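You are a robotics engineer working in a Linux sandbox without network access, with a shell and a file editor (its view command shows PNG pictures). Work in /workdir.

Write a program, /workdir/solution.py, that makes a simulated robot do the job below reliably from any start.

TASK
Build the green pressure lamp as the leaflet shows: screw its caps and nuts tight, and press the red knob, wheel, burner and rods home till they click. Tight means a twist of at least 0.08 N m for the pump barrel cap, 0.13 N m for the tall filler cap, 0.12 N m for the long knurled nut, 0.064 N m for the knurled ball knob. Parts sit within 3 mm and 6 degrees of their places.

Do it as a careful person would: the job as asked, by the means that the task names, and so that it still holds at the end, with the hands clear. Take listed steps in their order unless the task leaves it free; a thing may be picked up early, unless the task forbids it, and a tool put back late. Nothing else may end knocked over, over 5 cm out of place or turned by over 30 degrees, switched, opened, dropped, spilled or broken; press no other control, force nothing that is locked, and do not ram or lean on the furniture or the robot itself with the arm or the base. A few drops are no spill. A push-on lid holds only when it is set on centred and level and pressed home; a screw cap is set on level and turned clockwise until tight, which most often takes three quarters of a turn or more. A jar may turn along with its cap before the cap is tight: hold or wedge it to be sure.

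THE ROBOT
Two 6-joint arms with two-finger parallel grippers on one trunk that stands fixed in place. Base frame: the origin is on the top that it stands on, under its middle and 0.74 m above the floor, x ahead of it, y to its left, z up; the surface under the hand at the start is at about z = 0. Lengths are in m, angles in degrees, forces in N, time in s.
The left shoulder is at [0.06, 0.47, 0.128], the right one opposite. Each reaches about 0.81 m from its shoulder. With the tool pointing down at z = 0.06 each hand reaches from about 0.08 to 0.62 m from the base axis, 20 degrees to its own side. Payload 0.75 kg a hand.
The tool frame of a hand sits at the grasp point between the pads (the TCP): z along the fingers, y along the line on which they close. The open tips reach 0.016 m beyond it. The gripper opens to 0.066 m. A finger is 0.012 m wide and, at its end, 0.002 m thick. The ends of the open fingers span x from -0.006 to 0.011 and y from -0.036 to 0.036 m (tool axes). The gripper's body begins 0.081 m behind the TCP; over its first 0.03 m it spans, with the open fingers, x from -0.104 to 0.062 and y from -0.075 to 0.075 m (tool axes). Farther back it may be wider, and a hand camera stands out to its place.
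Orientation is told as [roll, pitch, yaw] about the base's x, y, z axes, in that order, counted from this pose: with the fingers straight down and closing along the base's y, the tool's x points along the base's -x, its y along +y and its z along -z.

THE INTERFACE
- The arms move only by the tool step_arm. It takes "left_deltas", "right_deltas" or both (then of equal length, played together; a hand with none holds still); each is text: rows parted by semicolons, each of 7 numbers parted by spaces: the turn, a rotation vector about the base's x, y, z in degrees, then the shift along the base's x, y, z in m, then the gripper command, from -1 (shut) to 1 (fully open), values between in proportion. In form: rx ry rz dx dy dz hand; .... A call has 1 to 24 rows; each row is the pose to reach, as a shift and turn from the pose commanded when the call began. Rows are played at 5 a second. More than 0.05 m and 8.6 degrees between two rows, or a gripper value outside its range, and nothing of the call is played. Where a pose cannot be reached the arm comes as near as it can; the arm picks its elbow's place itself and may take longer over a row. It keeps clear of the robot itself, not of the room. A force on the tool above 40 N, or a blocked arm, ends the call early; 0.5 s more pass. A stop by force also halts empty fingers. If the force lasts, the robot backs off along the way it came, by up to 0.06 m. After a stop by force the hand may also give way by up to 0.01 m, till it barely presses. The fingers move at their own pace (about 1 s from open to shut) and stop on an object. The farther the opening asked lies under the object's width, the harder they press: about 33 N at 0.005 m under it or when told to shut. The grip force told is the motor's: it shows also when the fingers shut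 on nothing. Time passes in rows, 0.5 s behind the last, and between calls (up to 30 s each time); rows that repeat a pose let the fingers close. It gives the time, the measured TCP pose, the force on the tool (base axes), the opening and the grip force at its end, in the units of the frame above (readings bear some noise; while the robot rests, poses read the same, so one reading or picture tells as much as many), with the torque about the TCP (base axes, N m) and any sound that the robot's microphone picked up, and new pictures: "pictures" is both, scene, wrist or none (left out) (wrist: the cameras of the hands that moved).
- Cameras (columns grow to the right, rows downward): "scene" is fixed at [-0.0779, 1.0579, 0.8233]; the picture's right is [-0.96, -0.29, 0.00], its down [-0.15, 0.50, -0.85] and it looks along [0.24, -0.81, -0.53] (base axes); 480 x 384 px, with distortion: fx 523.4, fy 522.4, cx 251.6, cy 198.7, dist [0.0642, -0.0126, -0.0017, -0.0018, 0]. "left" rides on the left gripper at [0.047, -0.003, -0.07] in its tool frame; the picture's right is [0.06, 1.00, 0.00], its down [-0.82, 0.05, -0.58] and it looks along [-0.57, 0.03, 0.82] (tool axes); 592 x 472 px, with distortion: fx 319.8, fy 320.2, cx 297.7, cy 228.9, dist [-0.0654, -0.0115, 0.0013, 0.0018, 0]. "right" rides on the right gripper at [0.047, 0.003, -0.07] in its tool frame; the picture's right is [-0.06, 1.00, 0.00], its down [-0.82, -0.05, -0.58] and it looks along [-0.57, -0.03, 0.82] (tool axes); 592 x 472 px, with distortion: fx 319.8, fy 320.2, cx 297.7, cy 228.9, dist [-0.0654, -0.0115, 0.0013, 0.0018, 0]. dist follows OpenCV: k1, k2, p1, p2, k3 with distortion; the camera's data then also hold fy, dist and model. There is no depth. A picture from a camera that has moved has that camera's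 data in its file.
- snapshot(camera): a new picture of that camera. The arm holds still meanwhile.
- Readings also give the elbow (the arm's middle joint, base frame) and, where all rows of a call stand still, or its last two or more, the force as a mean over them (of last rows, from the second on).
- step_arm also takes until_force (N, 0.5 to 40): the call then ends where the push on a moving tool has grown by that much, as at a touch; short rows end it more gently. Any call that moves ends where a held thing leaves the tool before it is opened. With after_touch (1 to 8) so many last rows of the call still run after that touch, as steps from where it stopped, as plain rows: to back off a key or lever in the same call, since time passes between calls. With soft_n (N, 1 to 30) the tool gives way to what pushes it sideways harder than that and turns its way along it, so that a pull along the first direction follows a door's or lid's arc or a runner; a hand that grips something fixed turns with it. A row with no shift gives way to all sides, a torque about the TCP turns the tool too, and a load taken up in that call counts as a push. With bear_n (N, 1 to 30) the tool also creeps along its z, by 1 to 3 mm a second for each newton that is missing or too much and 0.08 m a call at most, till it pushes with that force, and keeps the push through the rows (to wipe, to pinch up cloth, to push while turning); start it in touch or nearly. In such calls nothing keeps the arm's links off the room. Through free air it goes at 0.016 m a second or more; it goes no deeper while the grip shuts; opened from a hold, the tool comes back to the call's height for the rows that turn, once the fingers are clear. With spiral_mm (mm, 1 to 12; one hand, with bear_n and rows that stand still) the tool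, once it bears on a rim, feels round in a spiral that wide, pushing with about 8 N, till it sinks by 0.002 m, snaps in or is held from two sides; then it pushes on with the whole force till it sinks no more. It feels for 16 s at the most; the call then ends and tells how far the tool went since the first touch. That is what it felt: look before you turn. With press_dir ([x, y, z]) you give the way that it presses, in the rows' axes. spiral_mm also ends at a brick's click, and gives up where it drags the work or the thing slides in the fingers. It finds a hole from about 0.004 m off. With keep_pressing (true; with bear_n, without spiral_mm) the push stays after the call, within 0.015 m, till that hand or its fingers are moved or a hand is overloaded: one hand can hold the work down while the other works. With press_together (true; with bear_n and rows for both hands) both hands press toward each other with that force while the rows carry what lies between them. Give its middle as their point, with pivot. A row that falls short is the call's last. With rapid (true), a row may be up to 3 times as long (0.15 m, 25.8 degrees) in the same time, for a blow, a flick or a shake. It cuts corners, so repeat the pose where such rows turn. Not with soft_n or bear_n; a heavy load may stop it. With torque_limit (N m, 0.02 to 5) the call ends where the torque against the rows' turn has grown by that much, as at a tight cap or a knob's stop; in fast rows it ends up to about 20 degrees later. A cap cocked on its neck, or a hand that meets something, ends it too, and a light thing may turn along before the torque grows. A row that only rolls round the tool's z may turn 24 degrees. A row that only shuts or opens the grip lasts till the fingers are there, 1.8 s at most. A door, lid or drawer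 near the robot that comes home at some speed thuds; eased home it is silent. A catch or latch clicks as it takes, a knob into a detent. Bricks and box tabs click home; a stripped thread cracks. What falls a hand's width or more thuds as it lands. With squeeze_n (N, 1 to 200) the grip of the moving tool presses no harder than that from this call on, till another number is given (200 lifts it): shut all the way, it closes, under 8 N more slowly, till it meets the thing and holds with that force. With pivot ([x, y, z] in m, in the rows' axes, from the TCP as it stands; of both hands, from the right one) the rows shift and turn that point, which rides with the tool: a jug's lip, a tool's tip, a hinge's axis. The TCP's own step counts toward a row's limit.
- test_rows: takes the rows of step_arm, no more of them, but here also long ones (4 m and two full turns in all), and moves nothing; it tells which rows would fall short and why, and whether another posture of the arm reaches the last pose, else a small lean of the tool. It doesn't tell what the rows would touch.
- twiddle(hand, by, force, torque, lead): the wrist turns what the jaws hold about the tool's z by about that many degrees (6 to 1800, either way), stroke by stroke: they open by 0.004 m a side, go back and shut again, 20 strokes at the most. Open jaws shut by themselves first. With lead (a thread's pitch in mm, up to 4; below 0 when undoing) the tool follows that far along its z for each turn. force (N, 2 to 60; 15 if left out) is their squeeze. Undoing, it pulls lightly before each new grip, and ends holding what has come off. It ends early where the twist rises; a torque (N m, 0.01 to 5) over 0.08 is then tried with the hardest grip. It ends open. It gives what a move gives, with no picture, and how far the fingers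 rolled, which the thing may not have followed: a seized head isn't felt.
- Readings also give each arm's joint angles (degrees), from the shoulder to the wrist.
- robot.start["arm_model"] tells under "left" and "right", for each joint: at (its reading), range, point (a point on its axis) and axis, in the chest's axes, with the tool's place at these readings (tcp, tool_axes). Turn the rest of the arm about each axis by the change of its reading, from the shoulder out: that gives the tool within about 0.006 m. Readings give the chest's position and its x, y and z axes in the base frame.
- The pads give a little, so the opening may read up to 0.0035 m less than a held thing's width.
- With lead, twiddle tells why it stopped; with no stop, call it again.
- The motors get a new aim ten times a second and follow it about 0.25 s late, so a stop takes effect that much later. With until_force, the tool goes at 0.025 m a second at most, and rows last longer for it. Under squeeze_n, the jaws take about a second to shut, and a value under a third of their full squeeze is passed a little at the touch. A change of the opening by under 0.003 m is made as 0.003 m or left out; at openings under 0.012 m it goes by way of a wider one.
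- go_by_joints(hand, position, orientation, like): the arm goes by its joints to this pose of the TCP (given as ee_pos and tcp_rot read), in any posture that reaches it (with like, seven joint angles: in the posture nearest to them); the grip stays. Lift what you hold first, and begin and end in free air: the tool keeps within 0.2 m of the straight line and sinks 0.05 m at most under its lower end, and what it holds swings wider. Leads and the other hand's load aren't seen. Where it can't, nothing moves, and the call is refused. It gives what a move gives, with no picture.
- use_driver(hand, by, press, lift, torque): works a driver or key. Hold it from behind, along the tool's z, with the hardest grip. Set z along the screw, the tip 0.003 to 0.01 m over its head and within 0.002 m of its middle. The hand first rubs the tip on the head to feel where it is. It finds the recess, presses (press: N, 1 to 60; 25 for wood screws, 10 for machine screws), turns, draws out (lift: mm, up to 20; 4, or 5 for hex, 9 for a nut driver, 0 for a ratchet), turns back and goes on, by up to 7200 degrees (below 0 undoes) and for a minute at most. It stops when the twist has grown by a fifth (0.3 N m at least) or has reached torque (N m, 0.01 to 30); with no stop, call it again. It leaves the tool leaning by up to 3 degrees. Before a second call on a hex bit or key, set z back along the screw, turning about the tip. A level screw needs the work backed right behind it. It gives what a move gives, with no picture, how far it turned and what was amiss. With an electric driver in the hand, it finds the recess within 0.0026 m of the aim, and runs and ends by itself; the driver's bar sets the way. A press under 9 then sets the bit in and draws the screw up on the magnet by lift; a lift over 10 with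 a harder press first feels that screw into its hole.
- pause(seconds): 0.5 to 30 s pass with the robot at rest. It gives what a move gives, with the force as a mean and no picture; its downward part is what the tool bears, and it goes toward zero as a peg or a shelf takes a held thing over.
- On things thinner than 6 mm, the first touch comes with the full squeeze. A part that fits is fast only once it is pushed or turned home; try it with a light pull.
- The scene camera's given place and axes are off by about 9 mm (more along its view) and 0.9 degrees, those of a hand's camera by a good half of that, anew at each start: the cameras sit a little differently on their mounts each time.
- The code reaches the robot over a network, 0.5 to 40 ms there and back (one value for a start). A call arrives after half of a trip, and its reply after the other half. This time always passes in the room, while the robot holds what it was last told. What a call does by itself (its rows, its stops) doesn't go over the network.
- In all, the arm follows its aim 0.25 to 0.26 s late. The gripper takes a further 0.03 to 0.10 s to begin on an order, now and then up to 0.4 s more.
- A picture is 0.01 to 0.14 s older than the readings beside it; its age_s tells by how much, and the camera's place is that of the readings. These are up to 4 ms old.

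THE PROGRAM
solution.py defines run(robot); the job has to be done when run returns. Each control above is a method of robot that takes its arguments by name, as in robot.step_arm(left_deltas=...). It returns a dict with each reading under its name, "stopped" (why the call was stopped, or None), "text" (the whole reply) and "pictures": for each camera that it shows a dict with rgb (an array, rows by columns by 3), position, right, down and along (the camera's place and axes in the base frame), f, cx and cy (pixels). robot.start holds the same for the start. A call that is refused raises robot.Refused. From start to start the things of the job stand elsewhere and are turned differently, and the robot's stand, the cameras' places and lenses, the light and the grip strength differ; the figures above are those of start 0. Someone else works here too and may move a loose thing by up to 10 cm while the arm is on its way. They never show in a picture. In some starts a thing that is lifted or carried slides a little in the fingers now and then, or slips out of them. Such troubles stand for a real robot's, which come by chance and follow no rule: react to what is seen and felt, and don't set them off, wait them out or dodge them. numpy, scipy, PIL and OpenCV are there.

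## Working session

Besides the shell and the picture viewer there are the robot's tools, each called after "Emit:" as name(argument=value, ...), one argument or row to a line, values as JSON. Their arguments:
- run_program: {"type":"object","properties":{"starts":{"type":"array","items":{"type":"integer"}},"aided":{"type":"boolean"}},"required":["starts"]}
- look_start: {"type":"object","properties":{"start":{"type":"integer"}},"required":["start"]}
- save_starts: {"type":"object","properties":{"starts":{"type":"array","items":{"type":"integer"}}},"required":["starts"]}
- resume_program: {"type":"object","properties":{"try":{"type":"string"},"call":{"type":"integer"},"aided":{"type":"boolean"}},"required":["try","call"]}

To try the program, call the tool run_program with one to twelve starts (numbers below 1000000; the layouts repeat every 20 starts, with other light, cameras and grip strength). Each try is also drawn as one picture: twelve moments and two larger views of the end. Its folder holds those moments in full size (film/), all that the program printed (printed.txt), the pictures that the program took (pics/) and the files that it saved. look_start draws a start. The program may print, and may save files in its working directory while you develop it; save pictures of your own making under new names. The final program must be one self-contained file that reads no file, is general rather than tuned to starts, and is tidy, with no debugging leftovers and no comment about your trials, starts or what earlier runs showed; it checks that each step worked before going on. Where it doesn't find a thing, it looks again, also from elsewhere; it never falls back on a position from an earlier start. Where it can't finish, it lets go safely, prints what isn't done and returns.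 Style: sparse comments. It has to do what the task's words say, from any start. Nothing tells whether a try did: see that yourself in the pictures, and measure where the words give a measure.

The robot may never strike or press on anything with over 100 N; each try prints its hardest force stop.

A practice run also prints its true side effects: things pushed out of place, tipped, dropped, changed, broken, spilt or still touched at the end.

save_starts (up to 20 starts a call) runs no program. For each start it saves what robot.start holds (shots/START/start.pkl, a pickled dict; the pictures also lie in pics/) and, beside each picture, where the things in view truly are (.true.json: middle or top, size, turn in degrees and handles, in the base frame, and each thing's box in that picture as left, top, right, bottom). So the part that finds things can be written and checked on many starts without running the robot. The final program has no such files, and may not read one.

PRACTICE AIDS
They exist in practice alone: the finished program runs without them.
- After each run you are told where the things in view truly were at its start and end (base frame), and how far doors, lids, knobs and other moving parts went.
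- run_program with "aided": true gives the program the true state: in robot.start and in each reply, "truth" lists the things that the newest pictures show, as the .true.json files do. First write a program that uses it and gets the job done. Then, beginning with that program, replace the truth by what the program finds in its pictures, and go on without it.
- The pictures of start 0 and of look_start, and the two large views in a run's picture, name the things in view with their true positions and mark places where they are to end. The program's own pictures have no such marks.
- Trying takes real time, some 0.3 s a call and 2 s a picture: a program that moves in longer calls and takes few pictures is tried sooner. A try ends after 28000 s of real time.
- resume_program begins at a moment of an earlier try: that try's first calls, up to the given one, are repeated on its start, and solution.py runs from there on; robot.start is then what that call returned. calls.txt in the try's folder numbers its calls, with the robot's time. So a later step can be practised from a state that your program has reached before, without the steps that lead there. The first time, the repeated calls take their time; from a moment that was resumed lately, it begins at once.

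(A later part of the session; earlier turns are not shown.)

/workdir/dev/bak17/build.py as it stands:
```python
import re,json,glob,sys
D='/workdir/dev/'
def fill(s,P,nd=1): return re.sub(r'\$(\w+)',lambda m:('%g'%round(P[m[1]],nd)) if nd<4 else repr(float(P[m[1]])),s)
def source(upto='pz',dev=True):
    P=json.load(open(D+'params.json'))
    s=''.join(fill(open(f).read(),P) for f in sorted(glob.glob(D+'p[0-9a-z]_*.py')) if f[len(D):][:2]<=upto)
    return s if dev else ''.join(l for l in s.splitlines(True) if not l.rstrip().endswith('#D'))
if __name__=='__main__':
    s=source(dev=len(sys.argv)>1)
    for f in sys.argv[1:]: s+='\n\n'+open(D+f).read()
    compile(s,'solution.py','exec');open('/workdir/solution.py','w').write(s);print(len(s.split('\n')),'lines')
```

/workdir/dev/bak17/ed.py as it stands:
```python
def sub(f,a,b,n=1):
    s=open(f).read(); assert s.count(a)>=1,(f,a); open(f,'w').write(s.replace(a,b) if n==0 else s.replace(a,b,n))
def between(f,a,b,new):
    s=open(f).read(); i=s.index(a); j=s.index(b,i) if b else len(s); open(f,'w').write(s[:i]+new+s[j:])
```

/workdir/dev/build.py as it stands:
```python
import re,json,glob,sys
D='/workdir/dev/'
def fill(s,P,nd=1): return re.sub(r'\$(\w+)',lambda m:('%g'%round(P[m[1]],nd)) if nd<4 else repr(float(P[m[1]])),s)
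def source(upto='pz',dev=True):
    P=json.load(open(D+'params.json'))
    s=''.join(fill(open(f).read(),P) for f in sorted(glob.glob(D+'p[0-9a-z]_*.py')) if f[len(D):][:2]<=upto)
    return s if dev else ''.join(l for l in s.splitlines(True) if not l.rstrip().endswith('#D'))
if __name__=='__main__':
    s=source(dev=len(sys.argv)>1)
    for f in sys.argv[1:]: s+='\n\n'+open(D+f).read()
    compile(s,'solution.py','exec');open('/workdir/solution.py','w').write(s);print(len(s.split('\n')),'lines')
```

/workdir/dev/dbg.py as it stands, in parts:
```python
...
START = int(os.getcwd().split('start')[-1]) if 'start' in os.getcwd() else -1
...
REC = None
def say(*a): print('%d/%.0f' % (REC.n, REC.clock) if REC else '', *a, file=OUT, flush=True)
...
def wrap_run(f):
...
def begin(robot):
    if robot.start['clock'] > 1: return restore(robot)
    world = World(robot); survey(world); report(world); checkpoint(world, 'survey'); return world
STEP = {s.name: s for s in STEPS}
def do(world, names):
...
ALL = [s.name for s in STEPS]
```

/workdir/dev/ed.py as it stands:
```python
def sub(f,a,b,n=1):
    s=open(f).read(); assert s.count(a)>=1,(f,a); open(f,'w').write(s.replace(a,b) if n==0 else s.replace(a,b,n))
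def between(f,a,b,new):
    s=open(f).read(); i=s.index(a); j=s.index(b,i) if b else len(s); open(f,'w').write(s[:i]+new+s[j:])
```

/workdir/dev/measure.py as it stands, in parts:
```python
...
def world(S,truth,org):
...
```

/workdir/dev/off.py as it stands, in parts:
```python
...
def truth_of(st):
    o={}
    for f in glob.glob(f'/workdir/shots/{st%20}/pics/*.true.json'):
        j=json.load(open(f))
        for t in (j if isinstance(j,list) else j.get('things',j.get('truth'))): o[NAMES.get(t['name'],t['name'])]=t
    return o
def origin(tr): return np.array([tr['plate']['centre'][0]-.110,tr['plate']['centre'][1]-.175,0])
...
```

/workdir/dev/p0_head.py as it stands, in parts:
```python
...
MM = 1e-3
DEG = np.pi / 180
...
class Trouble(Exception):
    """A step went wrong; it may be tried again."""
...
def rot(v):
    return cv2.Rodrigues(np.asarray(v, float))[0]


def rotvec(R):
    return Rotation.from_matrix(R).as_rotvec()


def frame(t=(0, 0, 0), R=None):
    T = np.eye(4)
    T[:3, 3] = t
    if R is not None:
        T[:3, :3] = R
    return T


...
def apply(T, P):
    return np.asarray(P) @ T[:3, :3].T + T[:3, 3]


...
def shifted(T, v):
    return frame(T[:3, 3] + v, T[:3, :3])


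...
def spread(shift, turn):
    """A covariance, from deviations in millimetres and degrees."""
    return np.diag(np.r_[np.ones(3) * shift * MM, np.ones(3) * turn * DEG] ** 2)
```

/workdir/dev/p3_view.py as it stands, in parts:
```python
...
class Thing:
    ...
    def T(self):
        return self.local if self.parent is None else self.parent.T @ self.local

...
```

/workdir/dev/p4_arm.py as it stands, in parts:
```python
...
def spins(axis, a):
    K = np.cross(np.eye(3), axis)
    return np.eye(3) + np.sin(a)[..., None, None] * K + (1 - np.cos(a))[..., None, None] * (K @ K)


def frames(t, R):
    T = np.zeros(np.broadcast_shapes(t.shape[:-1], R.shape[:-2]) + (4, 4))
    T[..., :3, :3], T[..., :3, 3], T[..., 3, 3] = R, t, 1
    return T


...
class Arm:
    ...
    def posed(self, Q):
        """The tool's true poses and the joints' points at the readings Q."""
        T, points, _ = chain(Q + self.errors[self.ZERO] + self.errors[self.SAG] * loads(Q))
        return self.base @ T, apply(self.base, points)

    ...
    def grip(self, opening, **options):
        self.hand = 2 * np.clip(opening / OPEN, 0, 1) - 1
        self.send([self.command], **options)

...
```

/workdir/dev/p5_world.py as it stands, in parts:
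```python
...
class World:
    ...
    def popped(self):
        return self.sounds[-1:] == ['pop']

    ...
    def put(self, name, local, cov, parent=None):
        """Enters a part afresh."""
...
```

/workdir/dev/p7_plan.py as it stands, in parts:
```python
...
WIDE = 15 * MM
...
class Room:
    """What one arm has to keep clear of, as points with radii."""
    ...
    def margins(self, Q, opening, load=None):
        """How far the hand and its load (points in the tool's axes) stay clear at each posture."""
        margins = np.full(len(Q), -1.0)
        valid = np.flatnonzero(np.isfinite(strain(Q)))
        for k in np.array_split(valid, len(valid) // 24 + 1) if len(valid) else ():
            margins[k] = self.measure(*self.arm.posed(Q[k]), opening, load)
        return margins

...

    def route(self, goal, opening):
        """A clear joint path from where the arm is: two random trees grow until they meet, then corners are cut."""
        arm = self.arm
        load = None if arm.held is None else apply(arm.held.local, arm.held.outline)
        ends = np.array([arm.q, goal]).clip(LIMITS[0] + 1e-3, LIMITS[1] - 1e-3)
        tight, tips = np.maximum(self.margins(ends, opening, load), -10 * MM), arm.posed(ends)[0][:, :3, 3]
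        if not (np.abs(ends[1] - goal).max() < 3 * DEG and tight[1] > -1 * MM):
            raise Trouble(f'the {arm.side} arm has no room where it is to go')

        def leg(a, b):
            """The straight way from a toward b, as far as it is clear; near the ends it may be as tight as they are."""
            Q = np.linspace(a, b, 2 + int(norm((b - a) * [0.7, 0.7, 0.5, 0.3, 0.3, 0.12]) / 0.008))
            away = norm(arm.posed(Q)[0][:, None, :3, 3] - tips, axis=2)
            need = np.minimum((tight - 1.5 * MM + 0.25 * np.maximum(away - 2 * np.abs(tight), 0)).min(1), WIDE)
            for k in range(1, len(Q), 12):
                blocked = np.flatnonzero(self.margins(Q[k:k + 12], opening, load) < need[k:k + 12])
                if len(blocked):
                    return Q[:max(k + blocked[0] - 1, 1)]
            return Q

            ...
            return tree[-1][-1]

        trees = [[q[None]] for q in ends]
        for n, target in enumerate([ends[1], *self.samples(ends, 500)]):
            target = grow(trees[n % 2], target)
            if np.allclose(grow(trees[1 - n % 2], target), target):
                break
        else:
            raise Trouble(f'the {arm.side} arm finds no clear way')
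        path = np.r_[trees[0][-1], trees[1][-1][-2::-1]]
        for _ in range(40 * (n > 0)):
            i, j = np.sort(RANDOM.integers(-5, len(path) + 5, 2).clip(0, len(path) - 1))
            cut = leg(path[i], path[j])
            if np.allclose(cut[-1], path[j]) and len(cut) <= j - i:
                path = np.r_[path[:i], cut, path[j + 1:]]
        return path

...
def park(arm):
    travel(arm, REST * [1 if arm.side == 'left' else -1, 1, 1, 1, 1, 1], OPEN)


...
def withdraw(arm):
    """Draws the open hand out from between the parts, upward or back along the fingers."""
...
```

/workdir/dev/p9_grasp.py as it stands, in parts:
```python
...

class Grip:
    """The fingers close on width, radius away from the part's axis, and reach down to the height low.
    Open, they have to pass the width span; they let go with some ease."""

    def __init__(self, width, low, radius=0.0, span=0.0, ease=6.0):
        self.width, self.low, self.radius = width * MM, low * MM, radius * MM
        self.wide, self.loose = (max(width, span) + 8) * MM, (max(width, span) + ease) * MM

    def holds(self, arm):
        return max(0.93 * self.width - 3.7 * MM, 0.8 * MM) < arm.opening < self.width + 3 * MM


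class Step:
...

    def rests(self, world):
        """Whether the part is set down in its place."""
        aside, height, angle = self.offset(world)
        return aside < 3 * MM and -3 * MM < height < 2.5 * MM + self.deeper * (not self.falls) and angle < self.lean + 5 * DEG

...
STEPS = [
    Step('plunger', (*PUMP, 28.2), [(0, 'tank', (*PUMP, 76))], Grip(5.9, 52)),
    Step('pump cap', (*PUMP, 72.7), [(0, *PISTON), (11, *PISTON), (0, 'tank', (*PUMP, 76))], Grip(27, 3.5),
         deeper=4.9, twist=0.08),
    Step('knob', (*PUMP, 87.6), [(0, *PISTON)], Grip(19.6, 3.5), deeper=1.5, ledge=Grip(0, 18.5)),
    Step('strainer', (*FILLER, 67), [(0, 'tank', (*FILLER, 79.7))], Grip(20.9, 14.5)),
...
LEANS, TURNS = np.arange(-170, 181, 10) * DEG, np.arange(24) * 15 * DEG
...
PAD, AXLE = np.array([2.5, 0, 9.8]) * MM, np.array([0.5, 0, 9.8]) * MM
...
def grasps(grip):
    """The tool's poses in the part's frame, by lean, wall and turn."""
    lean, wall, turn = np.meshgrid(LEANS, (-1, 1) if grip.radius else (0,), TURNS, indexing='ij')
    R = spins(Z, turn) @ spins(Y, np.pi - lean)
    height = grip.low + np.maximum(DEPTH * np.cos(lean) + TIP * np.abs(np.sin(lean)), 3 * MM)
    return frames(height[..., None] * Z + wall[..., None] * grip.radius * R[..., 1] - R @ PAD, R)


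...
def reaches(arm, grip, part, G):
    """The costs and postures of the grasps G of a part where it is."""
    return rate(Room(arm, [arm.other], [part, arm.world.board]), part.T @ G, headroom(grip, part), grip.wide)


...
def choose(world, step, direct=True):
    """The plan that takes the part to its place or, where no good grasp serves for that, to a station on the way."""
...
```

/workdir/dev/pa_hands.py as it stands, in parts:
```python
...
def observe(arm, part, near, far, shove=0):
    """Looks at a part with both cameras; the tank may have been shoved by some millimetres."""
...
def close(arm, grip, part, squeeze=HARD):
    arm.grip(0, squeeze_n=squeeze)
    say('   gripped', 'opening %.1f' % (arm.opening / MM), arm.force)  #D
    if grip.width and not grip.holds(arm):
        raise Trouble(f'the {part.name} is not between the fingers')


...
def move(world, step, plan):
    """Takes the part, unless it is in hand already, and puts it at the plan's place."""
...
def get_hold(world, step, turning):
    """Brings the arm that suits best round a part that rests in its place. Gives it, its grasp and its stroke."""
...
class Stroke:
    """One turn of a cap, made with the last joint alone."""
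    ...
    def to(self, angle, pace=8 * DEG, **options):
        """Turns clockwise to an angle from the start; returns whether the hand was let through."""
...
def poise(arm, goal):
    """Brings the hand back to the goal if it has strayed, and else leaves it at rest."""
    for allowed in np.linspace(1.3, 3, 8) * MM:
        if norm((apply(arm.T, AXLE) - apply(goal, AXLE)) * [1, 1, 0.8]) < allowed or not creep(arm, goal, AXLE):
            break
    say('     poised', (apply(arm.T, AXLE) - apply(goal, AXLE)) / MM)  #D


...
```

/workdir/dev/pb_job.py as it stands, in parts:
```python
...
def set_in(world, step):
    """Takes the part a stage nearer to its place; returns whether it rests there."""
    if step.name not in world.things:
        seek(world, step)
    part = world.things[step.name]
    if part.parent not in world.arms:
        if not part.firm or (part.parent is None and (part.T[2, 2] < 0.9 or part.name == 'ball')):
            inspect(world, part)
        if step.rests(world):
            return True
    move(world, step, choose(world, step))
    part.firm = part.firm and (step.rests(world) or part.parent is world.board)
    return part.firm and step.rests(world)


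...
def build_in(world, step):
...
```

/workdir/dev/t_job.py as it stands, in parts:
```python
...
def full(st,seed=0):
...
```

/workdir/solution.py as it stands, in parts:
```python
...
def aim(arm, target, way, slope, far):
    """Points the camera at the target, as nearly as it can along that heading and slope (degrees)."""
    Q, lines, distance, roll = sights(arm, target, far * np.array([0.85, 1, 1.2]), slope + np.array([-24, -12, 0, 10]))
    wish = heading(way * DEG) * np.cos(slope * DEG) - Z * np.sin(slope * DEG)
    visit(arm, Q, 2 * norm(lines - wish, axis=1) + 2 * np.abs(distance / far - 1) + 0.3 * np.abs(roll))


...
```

```bash
cd /workdir/dev; cat > /tmp/v.py <<'EOF'
from t_plan import *
for st in range(20):
    tr=truth_of(st);o=origin(tr)
    print(st,'org',(o*1000).round(), *['%s %s %s'%(n,(np.array(tr[n]['centre'])*1000).round()[:2],round(tr[n]['yaw']) if n=='nut' else '') for n in ('nut','pump cap','knob','wheel','filler cap','strainer') if n in tr])
EOF
OMP_NUM_THREADS=1 PYTHONPATH=$PYTHONPATH:. python /tmp/v.py
```

```text
0 org [310. -30.   0.] nut [ 154. -115.] -84 pump cap [ 263. -300.]  knob [ 356. -407.]  wheel [ 225. -415.]  filler cap [ 207. -263.]  strainer [ 265. -359.] 
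1 org [360. -30.   0.] nut [ 179. -156.] 109 pump cap [ 275. -313.]  knob [ 421. -319.]  wheel [ 275. -415.]  filler cap [ 275. -262.]  strainer [ 350. -405.] 
2 org [360. -30.   0.] nut [ 193. -188.] 12 pump cap [ 407. -287.]  knob [ 275. -364.]  wheel [ 275. -415.]  filler cap [ 289. -268.]  strainer [ 372. -381.] 
3 org [310. -30.   0.] nut [ 127. -260.] 41 pump cap [ 225. -313.]  knob [ 225. -364.]  wheel [ 247. -415.]  filler cap [ 225. -262.]  strainer [ 342. -364.] 
4 org [360. -80.   0.] nut [ 241. -114.] 142 pump cap [ 275. -363.]  knob [ 275. -414.]  wheel [ 275. -465.]  filler cap [ 311. -308.]  strainer [ 382. -301.] 
5 org [310. -30.   0.] pump cap [ 218. -362.]  knob [ 266. -354.]  wheel [ 225. -415.]  filler cap [ 225. -262.]  strainer [ 312. -430.] 
6 org [360. -30.   0.] nut [ 176. -284.] -22 pump cap [ 275. -313.]  knob [ 275. -364.]  wheel [ 286. -418.]  filler cap [ 275. -262.]  strainer [ 316. -334.] 
7 org [310. -80.   0.] nut [ 123. -217.] 88 pump cap [ 257. -368.]  knob [ 225. -414.]  wheel [ 225. -465.]  filler cap [ 225. -312.]  strainer [ 268. -303.] 
8 org [310. -30.   0.] nut [ 196. -208.] -170 pump cap [ 264. -362.]  knob [ 244. -313.]  wheel [ 225. -415.]  filler cap [ 225. -262.]  strainer [ 275. -421.] 
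9 org [310. -30.   0.] nut [132. -97.] 46 pump cap [ 225. -313.]  knob [ 266. -310.]  wheel [ 225. -415.]  filler cap [ 343. -300.]  strainer [ 236. -368.] 
10 org [310. -30.   0.] nut [ 147. -199.] -26 pump cap [ 225. -313.]  knob [ 225. -364.]  wheel [ 225. -415.]  filler cap [ 405. -286.]  strainer [ 268. -391.] 
11 org [310. -30.   0.] nut [ 102. -231.] -24 pump cap [ 259. -308.]  knob [ 337. -343.]  wheel [ 209. -428.]  filler cap [ 225. -262.]  strainer [ 325. -420.] 
12 org [310. -30.   0.] nut [ 181. -124.] 69 pump cap [ 225. -313.]  knob [ 265. -295.]  wheel [ 211. -394.]  filler cap [ 225. -262.]  strainer [ 284. -380.] 
13 org [360. -30.   0.] nut [ 203. -160.] -175 pump cap [ 275. -313.]  knob [ 382. -274.]  wheel [ 293. -419.]  filler cap [ 275. -262.]  strainer [ 350. -405.] 
14 org [360. -80.   0.] nut [ 191. -270.] 119 pump cap [ 275. -363.]  knob [ 356. -305.]  wheel [ 297. -462.]  filler cap [ 275. -312.]  strainer [ 350. -455.] 
15 org [310. -30.   0.] nut [ 141. -238.] 171 pump cap [ 338. -269.]  knob [ 225. -364.]  wheel [ 226. -326.]  filler cap [ 225. -262.]  strainer [ 264. -409.] 
16 org [310. -30.   0.] nut [ 143. -173.] 19 pump cap [ 225. -313.]  knob [ 225. -364.]  wheel [ 218. -430.]  filler cap [ 225. -262.]  strainer [ 275. -412.] 
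17 org [310. -30.   0.] nut [ 158. -291.] 135 pump cap [ 225. -313.]  knob [ 225. -364.]  wheel [ 244. -415.]  filler cap [ 225. -262.]  strainer [ 336. -322.] 
18 org [310. -30.   0.] nut [ 134. -305.] -94 pump cap [ 225. -343.]  knob [ 272. -420.]  wheel [ 225. -415.]  filler cap [ 222. -279.]  strainer [ 345. -277.] 
19 org [310. -30.   0.] nut [ 143. -323.] -160 pump cap [ 337. -321.]  knob [ 263. -325.]  wheel [ 225. -415.]  filler cap [ 225. -262.]  strainer [ 326. -394.] 
```

```bash
cd /workdir/dev; cat > /tmp/v.py <<'EOF'
from t_job import *
import off
step=[s for s in STEPS if s.name=='nut'][0]
for st in (17,18,19,3):
    rb,w=full(st)
    for s in STEPS[:10]: w.put(s.name,shifted(s.place.local,-s.deeper*Z),spread(1,1),w.things['tank'])
    for a in w.arms: park(a)
    nut=w.things['nut'];c=apply(nut.T,nut.middle)
    out=[]
    for yaw in range(0,360,30):
        R=rot(Z*yaw*DEG)@rot(Y*90*DEG);nut.local=frame(c-R@nut.middle,R)
        picks=reaches(w.right,step.grip,nut,grasps(step.grip))[0]
        try: p=choose(w,step);t='%.1f%s'%(p.cost,p.place.host[0])
        except Trouble: t='--'
        out.append('%d:%d/%s'%(yaw,np.isfinite(picks).sum(),t))
    print(st,(c*1000).round(),*out,flush=True)
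EOF
OMP_NUM_THREADS=1 PYTHONPATH=$PYTHONPATH:. python /tmp/v.py
```

```text
17 [-152. -261.   10.] 0:10/3.1t 30:7/4.2t 60:5/3.5t 90:6/3.9t 120:5/7.5t 150:11/7.7t 180:11/8.2t 210:6/7.9t 240:4/4.4b 270:4/4.4b 300:3/5.1b 330:5/4.7b
18 [-176. -275.   10.] 0:0/-- 30:5/3.6t 60:3/3.8t 90:3/4.3t 120:2/4.2b 150:0/-- 180:0/-- 210:4/4.7b 240:3/4.8b 270:3/4.8b 300:4/4.0b 330:0/--
19 [-167. -293.   10.] 0:2/3.7t 30:4/3.5t 60:2/3.9t 90:3/3.9t 120:2/5.3t 150:0/-- 180:0/-- 210:3/4.7b 240:1/4.9b 270:3/5.1b 300:1/5.6b 330:0/--
3 [-183. -230.   10.] 0:9/3.1t 30:8/3.6t 60:4/3.6t 90:4/4.0b 120:6/4.7b 150:8/4.7b 180:8/4.7b 210:9/4.7b 240:4/4.8b 270:3/6.4t 300:6/4.0t 330:9/3.2t
```

```bash
cd /workdir/dev; R=017 /tmp/seg 75 burner | grep -vE " fit |creep" | cut -c1-200 | head -30; grep -n "sizes" p*.py | head; sed -n '/^class Thing/,/^def /p' p1_shapes.py
```

```text
1125/1137   plan burner right to tank (0.0 0.0 115.3|0.0 0.0 0.0) cost 1.7 = 0.5 + 1.1 lean 20 turn 75>75 [ 59.  15.  69.   5.  76. -12.] total 1.7
1125/1137   watch 51 best 1.58 own 0.18 far 0.16 slope 14
1140/1160    at grasp (0.6 -0.0 1.2|-0.1 -0.0 -0.1)
1141/1161    gripped opening 4.9 [0.5 1.  8. ]
1144/1163    observe burner True (-4.9 -169.5 85.9|-0.4 0.3 0.0) local (39.3 0.4 111.4|98.5 -129.8 -17.2)
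1148/1168    observe burner True (-7.0 -0.8 152.1|-0.7 0.4 -2.5) local (39.9 0.4 110.6|96.9 -130.3 -17.4)
1153/1170    observe burner True (-5.5 2.1 144.3|0.3 -0.1 -3.7) local (39.6 0.4 110.6|97.0 -130.5 -17.2)
1158/1173    observe burner True (-6.3 0.6 139.5|-0.2 0.5 -3.2) local (39.8 0.4 110.6|96.9 -130.4 -17.3)
1162/1176    gate 0 (-6.4 -0.5 134.7|-0.5 0.6 -3.3) off [-0.3  -0.99 -0.67]
1167/1180    down (-5.3 2.9 126.8|0.0 0.7 -3.4) short -0.8 [ 3.   5.4 13.5]
1172/1183    observe burner True (-6.0 2.0 127.0|0.4 0.1 -3.5) local (0.1 1.4 114.7|0.5 0.0 -0.1)
1172/1183   hold left cost 4.5 lean 40 turn 285 angle 0 [-61.06  14.18  77.34 -11.94  50.89  22.14]
1172/1183   hold right cost 3.3 lean 30 turn 90 angle 0 [ 54.75  10.    79.48  17.47  64.56 -34.59]
1172/1183   watch 66 best 1.65 own 0.11 far 0.16 slope 14
1189/1199    at grasp (0.7 0.4 0.6|0.2 -0.6 -0.0)
1190/1200    gripped opening 4.8 [4.1 4.9 3.4]
1193/1202      press 6 [-0.07 -0.08 -0.08] [-0.4  1.2 11.8] [-0.05  0.5   0.74 -0.87  0.21 -0.25] []
1194/1203      press 9 [ 0.07 -0.45 -0.28] [ 1.1  5.1 17.9] [-0.08  0.82  0.97 -1.25  0.51 -0.19] []
1195/1204      press 12 [ 0.04 -1.1  -0.48] [ 2.7  8.2 20.8] [-0.11  1.21  1.12 -1.71  0.88 -0.22] []
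1196/1205    >> step_arm None heard: snap
1196/1205      press 15 [-0.72 -1.78 -0.99] [ 4.2 12.9 25.8] [-0.35  1.54  1.38 -1.72  1.12 -0.33] ['snap']
1201/1208    spin tank 0 0.50 at0 0.44
1201/1208    observe burner True (-5.9 1.5 125.8|0.3 0.0 -3.6) local (0.2 1.1 113.5|0.3 -0.1 -0.5)
1201/1208 RESULT burner True 72s (0.2 1.1 113.5|0.3 -0.1 -0.5) ['snap']
1201/1208 CHECKPOINT burner
p3_view.py:11:        self.sizes = np.array([s.size for s in shapes])
p3_view.py:48:        near = ((to * to).sum(1) - thing.sizes ** 2)[:, None] < along * np.maximum(along, 0)
p6_find.py:150:    return 0.55 if part.sizes.max() > 30 * MM and abs(part.T[2, 2]) < 0.3 else 0.45
p8_survey.py:120:        Q, lines, far, roll = sights(arm, middle, np.array([0.13, 0.18, 0.24]) + part.sizes.max(), (28, 40, 52, 64))
p9_grasp.py:284:        Q, _, far, roll = sights(arm, target, np.array(distances) + part.sizes.max() / 2, (14, 26, 38, 52))
```

```bash
cd /workdir/dev; R=017 /tmp/seg 75 nut | grep -vE " fit |creep" | cut -c1-200 | grep -B8 -A6 "no clear way"; sed -n 1,60p p3_view.py | head -42
```

```text
973/947    observe nut True (-26.0 6.7 145.5|0.2 -0.0 -73.8) local (-15.2 -0.1 20.5|0.6 129.1 1.2)
977/950    gate 2 (-27.5 6.2 141.5|-0.2 -0.3 -74.4) off [-0.97 -0.35  0.12]
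985/956    down (-25.7 6.6 132.5|1.2 -0.5 -74.9) short 0.1 [ -5.9 -14.3  10.3]
987/956    observe nut True (-26.3 6.7 132.6|0.9 0.9 -74.4) local (-15.2 -0.6 20.7|0.7 129.9 2.8)
992/961    observe nut True (-26.8 7.1 132.5|-0.1 2.4 -74.5) local (-27.6 0.1 120.1|-0.1 2.3 -69.3)
992/961   hold left cost 6.7 lean 8 turn 225 angle 90 [-66.5   35.32  50.78   1.77  87.39 -46.2 ]
992/961   hold right cost 2.5 lean 0 turn 232 angle 180 [ 62.48  28.78  61.33   2.6   89.16 -52.72]
992/961   watch 52 best 2.56 own 0.33 far 0.19 slope 14
994/967 TROUBLE the right arm finds no clear way 
1000/980   inspect nut [0.54 0.48] [ 96. 112.] [ 0.43 -0.03] best 0.54 lead 0.46 (-26.3 8.0 130.9|-1.4 -2.1 -74.4)
1004/988   inspect nut [0.54 0.47] [178. 195.] [ 0.69 -0.24] best 0.54 lead 0.93 (-26.1 6.7 132.3|-0.9 -0.9 -74.5)
1004/988   hold left cost 6.0 lean 4 turn 255 angle 165 [-66.85  36.29  48.93   2.68  89.22 -76.6 ]
1004/988   hold right cost 3.6 lean 0 turn 338 angle 180 [  63.71   29.92   59.53   -0.34   91.12 -156.39]
1004/988   watch 58 best 2.71 own 0.07 far 0.25 slope 14
1021/1008    at grasp (0.1 0.3 2.1|0.2 0.2 -0.0)

# ---------------------------------------------------------------- pictures

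class Thing:
    """A rigid body. Its pose is kept in the frame of what carries it: the board, a part or a hand."""

    def __init__(self, name, shapes, local=None, parent=None):
        self.name, self.shapes, self.parent, self.slot = name, shapes, parent, None
        self.local, self.firm = np.eye(4) if local is None else local, True
        self.middles = np.array([s.middle for s in shapes])
        self.sizes = np.array([s.size for s in shapes])
        self.cloud = np.vstack([s.cloud(5 * MM) for s in shapes])
        self.middle = (self.cloud.min(0) + self.cloud.max(0)) / 2 * Z
        self.outline = self.cloud[np.unique(np.round(self.cloud / (9 * MM)), axis=0, return_index=True)[1]]

    @property
    def T(self):
        return self.local if self.parent is None else self.parent.T @ self.local

    def at(self, T):
        """A copy that stands free at the pose T."""
        twin = copy.copy(self)
        twin.local, twin.parent, twin.slot = T, None, None
        return twin

    def state(self):
        return self.local

    def correct(self, state, d):
        self.local = nudge(state, d)

    def sway(self, n):
        """How the thing moves in the board's frame as the filter's n numbers change."""
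        A = np.zeros((6, n)) if self.parent is None else self.parent.sway(n)
        if self.slot is not None:
            A[:, self.slot] = carry(np.eye(4) if self.parent is None else self.parent.T) @ lever(self.local[:3, 3])
        return A


def cast(things, eye, rays, through=(GLASS,)):
    """Distance, stuff and owner of what each ray meets first."""
    depth, stuff, owner = np.full(len(rays), np.inf), np.full(len(rays), GREY), np.full(len(rays), -1)
```

```bash
cd /workdir/dev; cat > /tmp/e3.py <<'EOF'
from ed import *
between('p9_grasp.py','class Grip:','    def holds(','''class Grip:
    """The fingers close on width, radius away from the part's axis, and reach down to the height low; or else they
    close on its two ends. Open, they have to pass the width span; they let go with some ease."""

    def __init__(self, width, low, radius=0.0, span=0.0, ease=6.0, endwise=False):
        self.width, self.low, self.radius, self.endwise = width * MM, low * MM, radius * MM, endwise
        self.wide, self.loose = (max(width, span) + 8) * MM, (max(width, span) + ease) * MM

''')
sub('p9_grasp.py','''    """The tool's poses in the part's frame, by lean, wall and turn."""
''','''    """The tool's poses in the part's frame, by lean, wall and turn."""
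    if grip.endwise:
        R = (spins(Z, TURNS) @ spins(X, np.array([[-90], [90]]) * DEG))[None]
        return frames(grip.low * Z - R @ PAD, R)
''')
sub('p9_grasp.py','''    def rests(self, world):''','''    def by_ends(self, length):
        """The same step, with the part gripped by its two ends."""
        twin = copy.copy(self)
        twin.grip = Grip(length / MM, length / MM / 2, endwise=True)
        return twin

    def rests(self, world):''')
sub('pb_job.py','''    move(world, step, choose(world, step))
''','''    length = 2 * part.middle[2]
    if length < 40 * MM and part.parent not in world.arms and not any(
            np.isfinite(reaches(arm, step.grip, part, grasps(step.grip))[0]).any() for arm in world.arms):
        step = step.by_ends(length)
    move(world, step, choose(world, step))
''')
EOF
PYTHONPATH=$PYTHONPATH:. python /tmp/e3.py
cat > /tmp/v.py <<'EOF'
from t_job import *
import off
_route=Room.route
def route_(s,goal,opening):
    try: return _route(s,goal,opening)
    except Trouble as e:
        a=s.arm;load=None if a.held is None else apply(a.held.local,a.held.outline)
        print('FAIL',e,'held',a.held and a.held.name,'q',(a.q/DEG).round(),'goal',(goal/DEG).round(),'op',opening,s.margins(np.array([a.q,goal]),opening,load)*1e3,s.margins(np.array([a.q,goal]),opening)*1e3,pose(a.T),pose(a.posed(goal)[0]),'other',pose(a.other.T),flush=True)
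        raise
Room.route=route_
def pose(T): return '(%.1f %.1f %.1f|%.1f %.1f %.1f)' % (*T[:3, 3] / MM, *rotvec(T[:3, :3]) / DEG)
for st in map(int,sys.argv[1:]):
    rb,w=full(st%20,st//20)
    for a,y in((w.left,170),(w.right,-250)): aim(a,np.array([0,y,15])*MM,0,65,.3)
    for step in STEPS[:12]:
        LOUD.clear();ok=build_in(w,step)
        if step.name in('nut','burner'): print(st,step.name,ok,*[s[:170] for s in LOUD if 'plan' in s or 'TROUB' in s][:8],sep='\n  ',flush=True)
EOF
(OMP_NUM_THREADS=1 PYTHONPATH=$PYTHONPATH:. python /tmp/v.py 17 18 > /tmp/j1.txt 2>&1 & OMP_NUM_THREADS=1 PYTHONPATH=$PYTHONPATH:. python /tmp/v.py 1 19 > /tmp/j2.txt 2>&1; wait); cat /tmp/j1.txt /tmp/j2.txt
```

```text
17
  nut
  True
    plan nut right to board (-80.0 -225.0 22.3|69.3 69.3 -69.3) cost 1.5 = 1.0 + 0.4 lean -90 turn 0>180 [ 49.  -4. 136.   0.  48. -41.] total 4.5
    plan nut right to tank (-27.0 0.0 120.0|0.0 0.0 0.0) cost 3.8 = 0.9 + 2.9 lean 70 turn 180>120 [  40.   21.  100.   78.   71. -118.] total 3.8
17
  burner
  True
    plan burner right to tank (0.0 0.0 115.3|0.0 0.0 0.0) cost 1.7 = 0.5 + 1.2 lean 20 turn 75>75 [ 58.  16.  67.   6.  78. -17.] total 1.7
18
  nut
  True
    plan nut right to board (-80.0 -255.0 22.3|-69.3 69.3 69.3) cost 1.3 = 0.8 + 0.5 lean -170 turn 285>90 [ 49.  -4. 135.   0.  48.  49.] total 50.1
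    plan nut right to tank (-27.0 0.0 120.0|0.0 0.0 0.0) cost 3.6 = 0.8 + 2.8 lean 70 turn 195>105 [  42.   14.  112.   89.   57. -121.] total 3.6
18
  burner
  True
    plan burner right to tank (0.0 0.0 115.3|0.0 0.0 0.0) cost 5.4 = 0.4 + 5.0 lean 80 turn 150>150 [  38.   43.   54.   77.  110. -101.] total 5.4
1
  nut
  True
    plan nut right to board (-80.0 -225.0 22.3|69.3 69.3 -69.3) cost 1.3 = 0.9 + 0.4 lean -90 turn 0>180 [ 42.   1. 129.   0.  50. -48.] total 3.9
    plan nut right to tank (-27.0 0.0 120.0|0.0 0.0 0.0) cost 3.1 = 1.3 + 1.8 lean 50 turn 180>105 [ 42.  17.  94.  55.  56. -90.] total 3.1
1
  burner
  True
    plan burner right to tank (0.0 0.0 115.3|0.0 0.0 0.0) cost 1.9 = 0.8 + 1.2 lean 30 turn 75>75 [ 51.  16.  71.  13.  66. -26.] total 1.9
19
  nut
  True
    plan nut right to board (-80.0 -255.0 22.3|-69.3 69.3 69.3) cost 1.9 = 1.4 + 0.5 lean -170 turn 300>90 [ 49.  -4. 135.   0.  48.  49.] total 50.1
    plan nut right to tank (-27.0 0.0 120.0|0.0 0.0 0.0) cost 3.6 = 0.8 + 2.8 lean 70 turn 210>105 [  42.   14.  112.   89.   57. -121.] total 3.6
19
  burner
  True
    plan burner right to tank (0.0 0.0 115.3|0.0 0.0 0.0) cost 3.3 = 1.0 + 2.2 lean -50 turn 315>315 [42. 27. 63. 50. 93. 88.] total 3.3
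```

```bash
cd /workdir/dev; cat > /tmp/e4.py <<'EOF'
from ed import *
sub('p7_plan.py','''    def route(self, goal, opening):''','''    def route(self, goal, opening, wide=WIDE):''')
sub('p7_plan.py','''np.maximum(away - 2 * np.abs(tight), 0)).min(1), WIDE)''','''np.maximum(away - 2 * np.abs(tight), 0)).min(1), wide)''')
sub('p7_plan.py','''        else:
            raise Trouble(f'the {arm.side} arm finds no clear way')''','''        else:
            if wide == WIDE and arm.held is not None:
                return self.route(goal, opening, 0.6 * WIDE)
            raise Trouble(f'the {arm.side} arm finds no clear way')''')
EOF
PYTHONPATH=$PYTHONPATH:. python /tmp/e4.py
cat > exp12.py <<'EOF'
TRIES = 6
LIMIT = 3200
class Keep(list):
    def clear(s): pass
def burner_z(): return [(t['name'][:12], t['centre'], t['tilt']) for t in REC.truth or [] if 'burner' in t['name'] or 'hood' in t['name']]
def provoke(world):
    step, part = STEP['ball'], world.things['ball']
    say('BEFORE', burner_z())
    arm, grasp, angle = get_hold(world, step, True)
    for k in range(4):
        poise(arm, shifted(part.T @ grasp, -5 * MM * Z)); close(arm, step.grip, part, 20)
        s = Stroke(arm); s.to(-25 * DEG, 5 * DEG); arm.grip(step.grip.loose); s.to(0, 22 * DEG)
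        if world.popped(): break
    withdraw(arm)
    observe(arm, part, spread(0.5, 0.5), spread([1, 1, 2], 1), 1.5)
    say('PROVOKED', world.sounds, burner_z())
    world.sounds = Keep(world.sounds)
    do(world, ['ball'])
    say('AFTER', burner_z())
def run(robot):
    world = begin(robot)
    if do(world, ALL) and START % 2 and REC.clock < 2800: provoke(world)
    for a in world.arms: park(a)
run = wrap_run(run)
EOF
(OMP_NUM_THREADS=1 timeout 560 python t_job.py 18 39 > /tmp/j1.txt 2>&1 &  OMP_NUM_THREADS=1 timeout 560 python t_job.py 37 23 -v > /tmp/j2.txt 2>&1; wait); cat /tmp/j1.txt | cut -c1-200; grep -A12 -E "^(rod 1|ball)" /tmp/j2.txt | cut -c1-150 | head -40; grep START /tmp/j2.txt; python build.py dbg.py exp12.py
```

```text
START 18 79s nut[r1.3 r3.6] rod 1[l1.4 r2.8]
START 39 74s nut[r1.8 r3.7] rod 1[l1.4 r2.8]
rod 1
  plan rod 1 left to tank (-42.0 42.0 114.0|0.0 0.0 0.0) cost 1.4 = 0.4 + 1.0 lean -20 turn 45>75 [ -60.   18.   72.  -15.   76. -133.] total 3.7
  watch 51 best 2.36 own 0.14 far 0.20 slope 38
  plan rod 1 right to tank (42.0 -42.0 114.0|0.0 0.0 0.0) cost 2.8 = 2.1 + 0.7 lean 20 turn 0>75 [ 50.  14.  78.   9.  70. -26.] total 2.8
  watch 54 best 2.29 own 0.30 far 0.16 slope 26
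  hold left cost 5.8 lean -50 turn 0 angle 0 [ -49.09   32.25   61.13  -45.82   62.18 -110.84]
  hold right cost 1.8 lean 10 turn 0 angle 0 [ 52.21  20.93  65.6    3.88  84.26 -22.89]
  watch 51 best 2.68 own 0.27 far 0.20 slope 26
rod 2
  plan rod 2 left to tank (-42.0 -42.0 114.0|0.0 0.0 0.0) cost 3.6 = 0.7 + 2.9 lean 30 turn 225>315 [-74.  27.  60.  15.  67. -32.] total 3.6
  watch 53 best 2.03 own 0.33 far 0.16 slope 26
  hold left cost 5.6 lean 30 turn 225 angle 0 [-73.92  26.93  60.47  15.31  66.56 -31.85]
  hold right cost 1.2 lean 0 turn 90 angle 0 [  62.69   17.75   70.04    0.     92.2  -117.38]
--
ball
  plan ball right to tank (0.0 0.0 265.6|0.0 0.0 0.0) cost 2.4 = 1.0 + 1.4 lean 30 turn 165>75 [ 57.  11.  67.   9.  74. -19.] total 2.4
  watch 57 best 2.54 own 0.29 far 0.15 slope 14
  hold left cost 13.2 lean 36 turn 195 angle 30 [-63.42  16.66  61.09  -0.01  66.24 -14.98]
  hold right cost 10.5 lean 24 turn 202 angle 45 [ 60.42  14.37  60.19  -0.01  81.45 -22.47]
  watch 62 best 2.60 own 0.29 far 0.15 slope 14
START 37 86s nut[r1.3 r3.8] rod 1[l1.4 r2.8]
plunger
  plan plunger right to tank (0.0 -58.0 28.2|0.0 0.0 0.0) cost 1.6 = 0.3 + 1.3 lean -10 turn 0>285 [ 53.  17.  91.   9.  66. 125.] total 1.6
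  watch 59 best 3.24 own 0.24 far 0.20 slope 26
pump cap
  plan pump cap right to tank (0.0 -58.0 72.7|0.0 0.0 0.0) cost 1.3 = 0.5 + 0.8 lean -10 turn 345>300 [ 52.  19.  89.  10.  69. 109.] total 1.3
  watch 51 best 2.95 own 0.16 far 0.19 slope 14
--
rod 1
  plan rod 1 left to tank (-42.0 42.0 114.0|0.0 0.0 0.0) cost 1.4 = 0.4 + 1.0 lean -20 turn 45>75 [ -60.   18.   72.  -15.   76. -133.] total 3.7
  watch 50 best 2.30 own 0.14 far 0.20 slope 38
  plan rod 1 right to tank (42.0 -42.0 114.0|0.0 0.0 0.0) cost 2.8 = 2.1 + 0.7 lean 20 turn 0>75 [ 50.  14.  78.   9.  70. -26.] total 2.8
  watch 53 best 2.29 own 0.30 far 0.16 slope 26
  hold left cost 5.8 lean -50 turn 0 angle 0 [ -49.09   32.26   61.12  -45.82   62.19 -110.83]
  hold right cost 1.8 lean 10 turn 0 angle 0 [ 52.21  20.93  65.6    3.88  84.26 -22.88]
  watch 56 best 2.68 own 0.27 far 0.20 slope 26
rod 2
  plan rod 2 left to tank (-42.0 -42.0 114.0|0.0 0.0 0.0) cost 3.6 = 0.7 + 2.9 lean 30 turn 225>315 [-74.  27.  60.  15.  67. -32.] total 3.6
  watch 59 best 2.01 own 0.33 far 0.16 slope 26
  hold left cost 5.6 lean 30 turn 225 angle 0 [-73.96  26.98  60.4   15.42  66.65 -32.09]
START 37 86s nut[r1.3 r3.8] rod 1[l1.4 r2.8]
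START 23 78s nut[r1.7 r3.8] rod 1[l1.4 r2.8]
2418 lines
```

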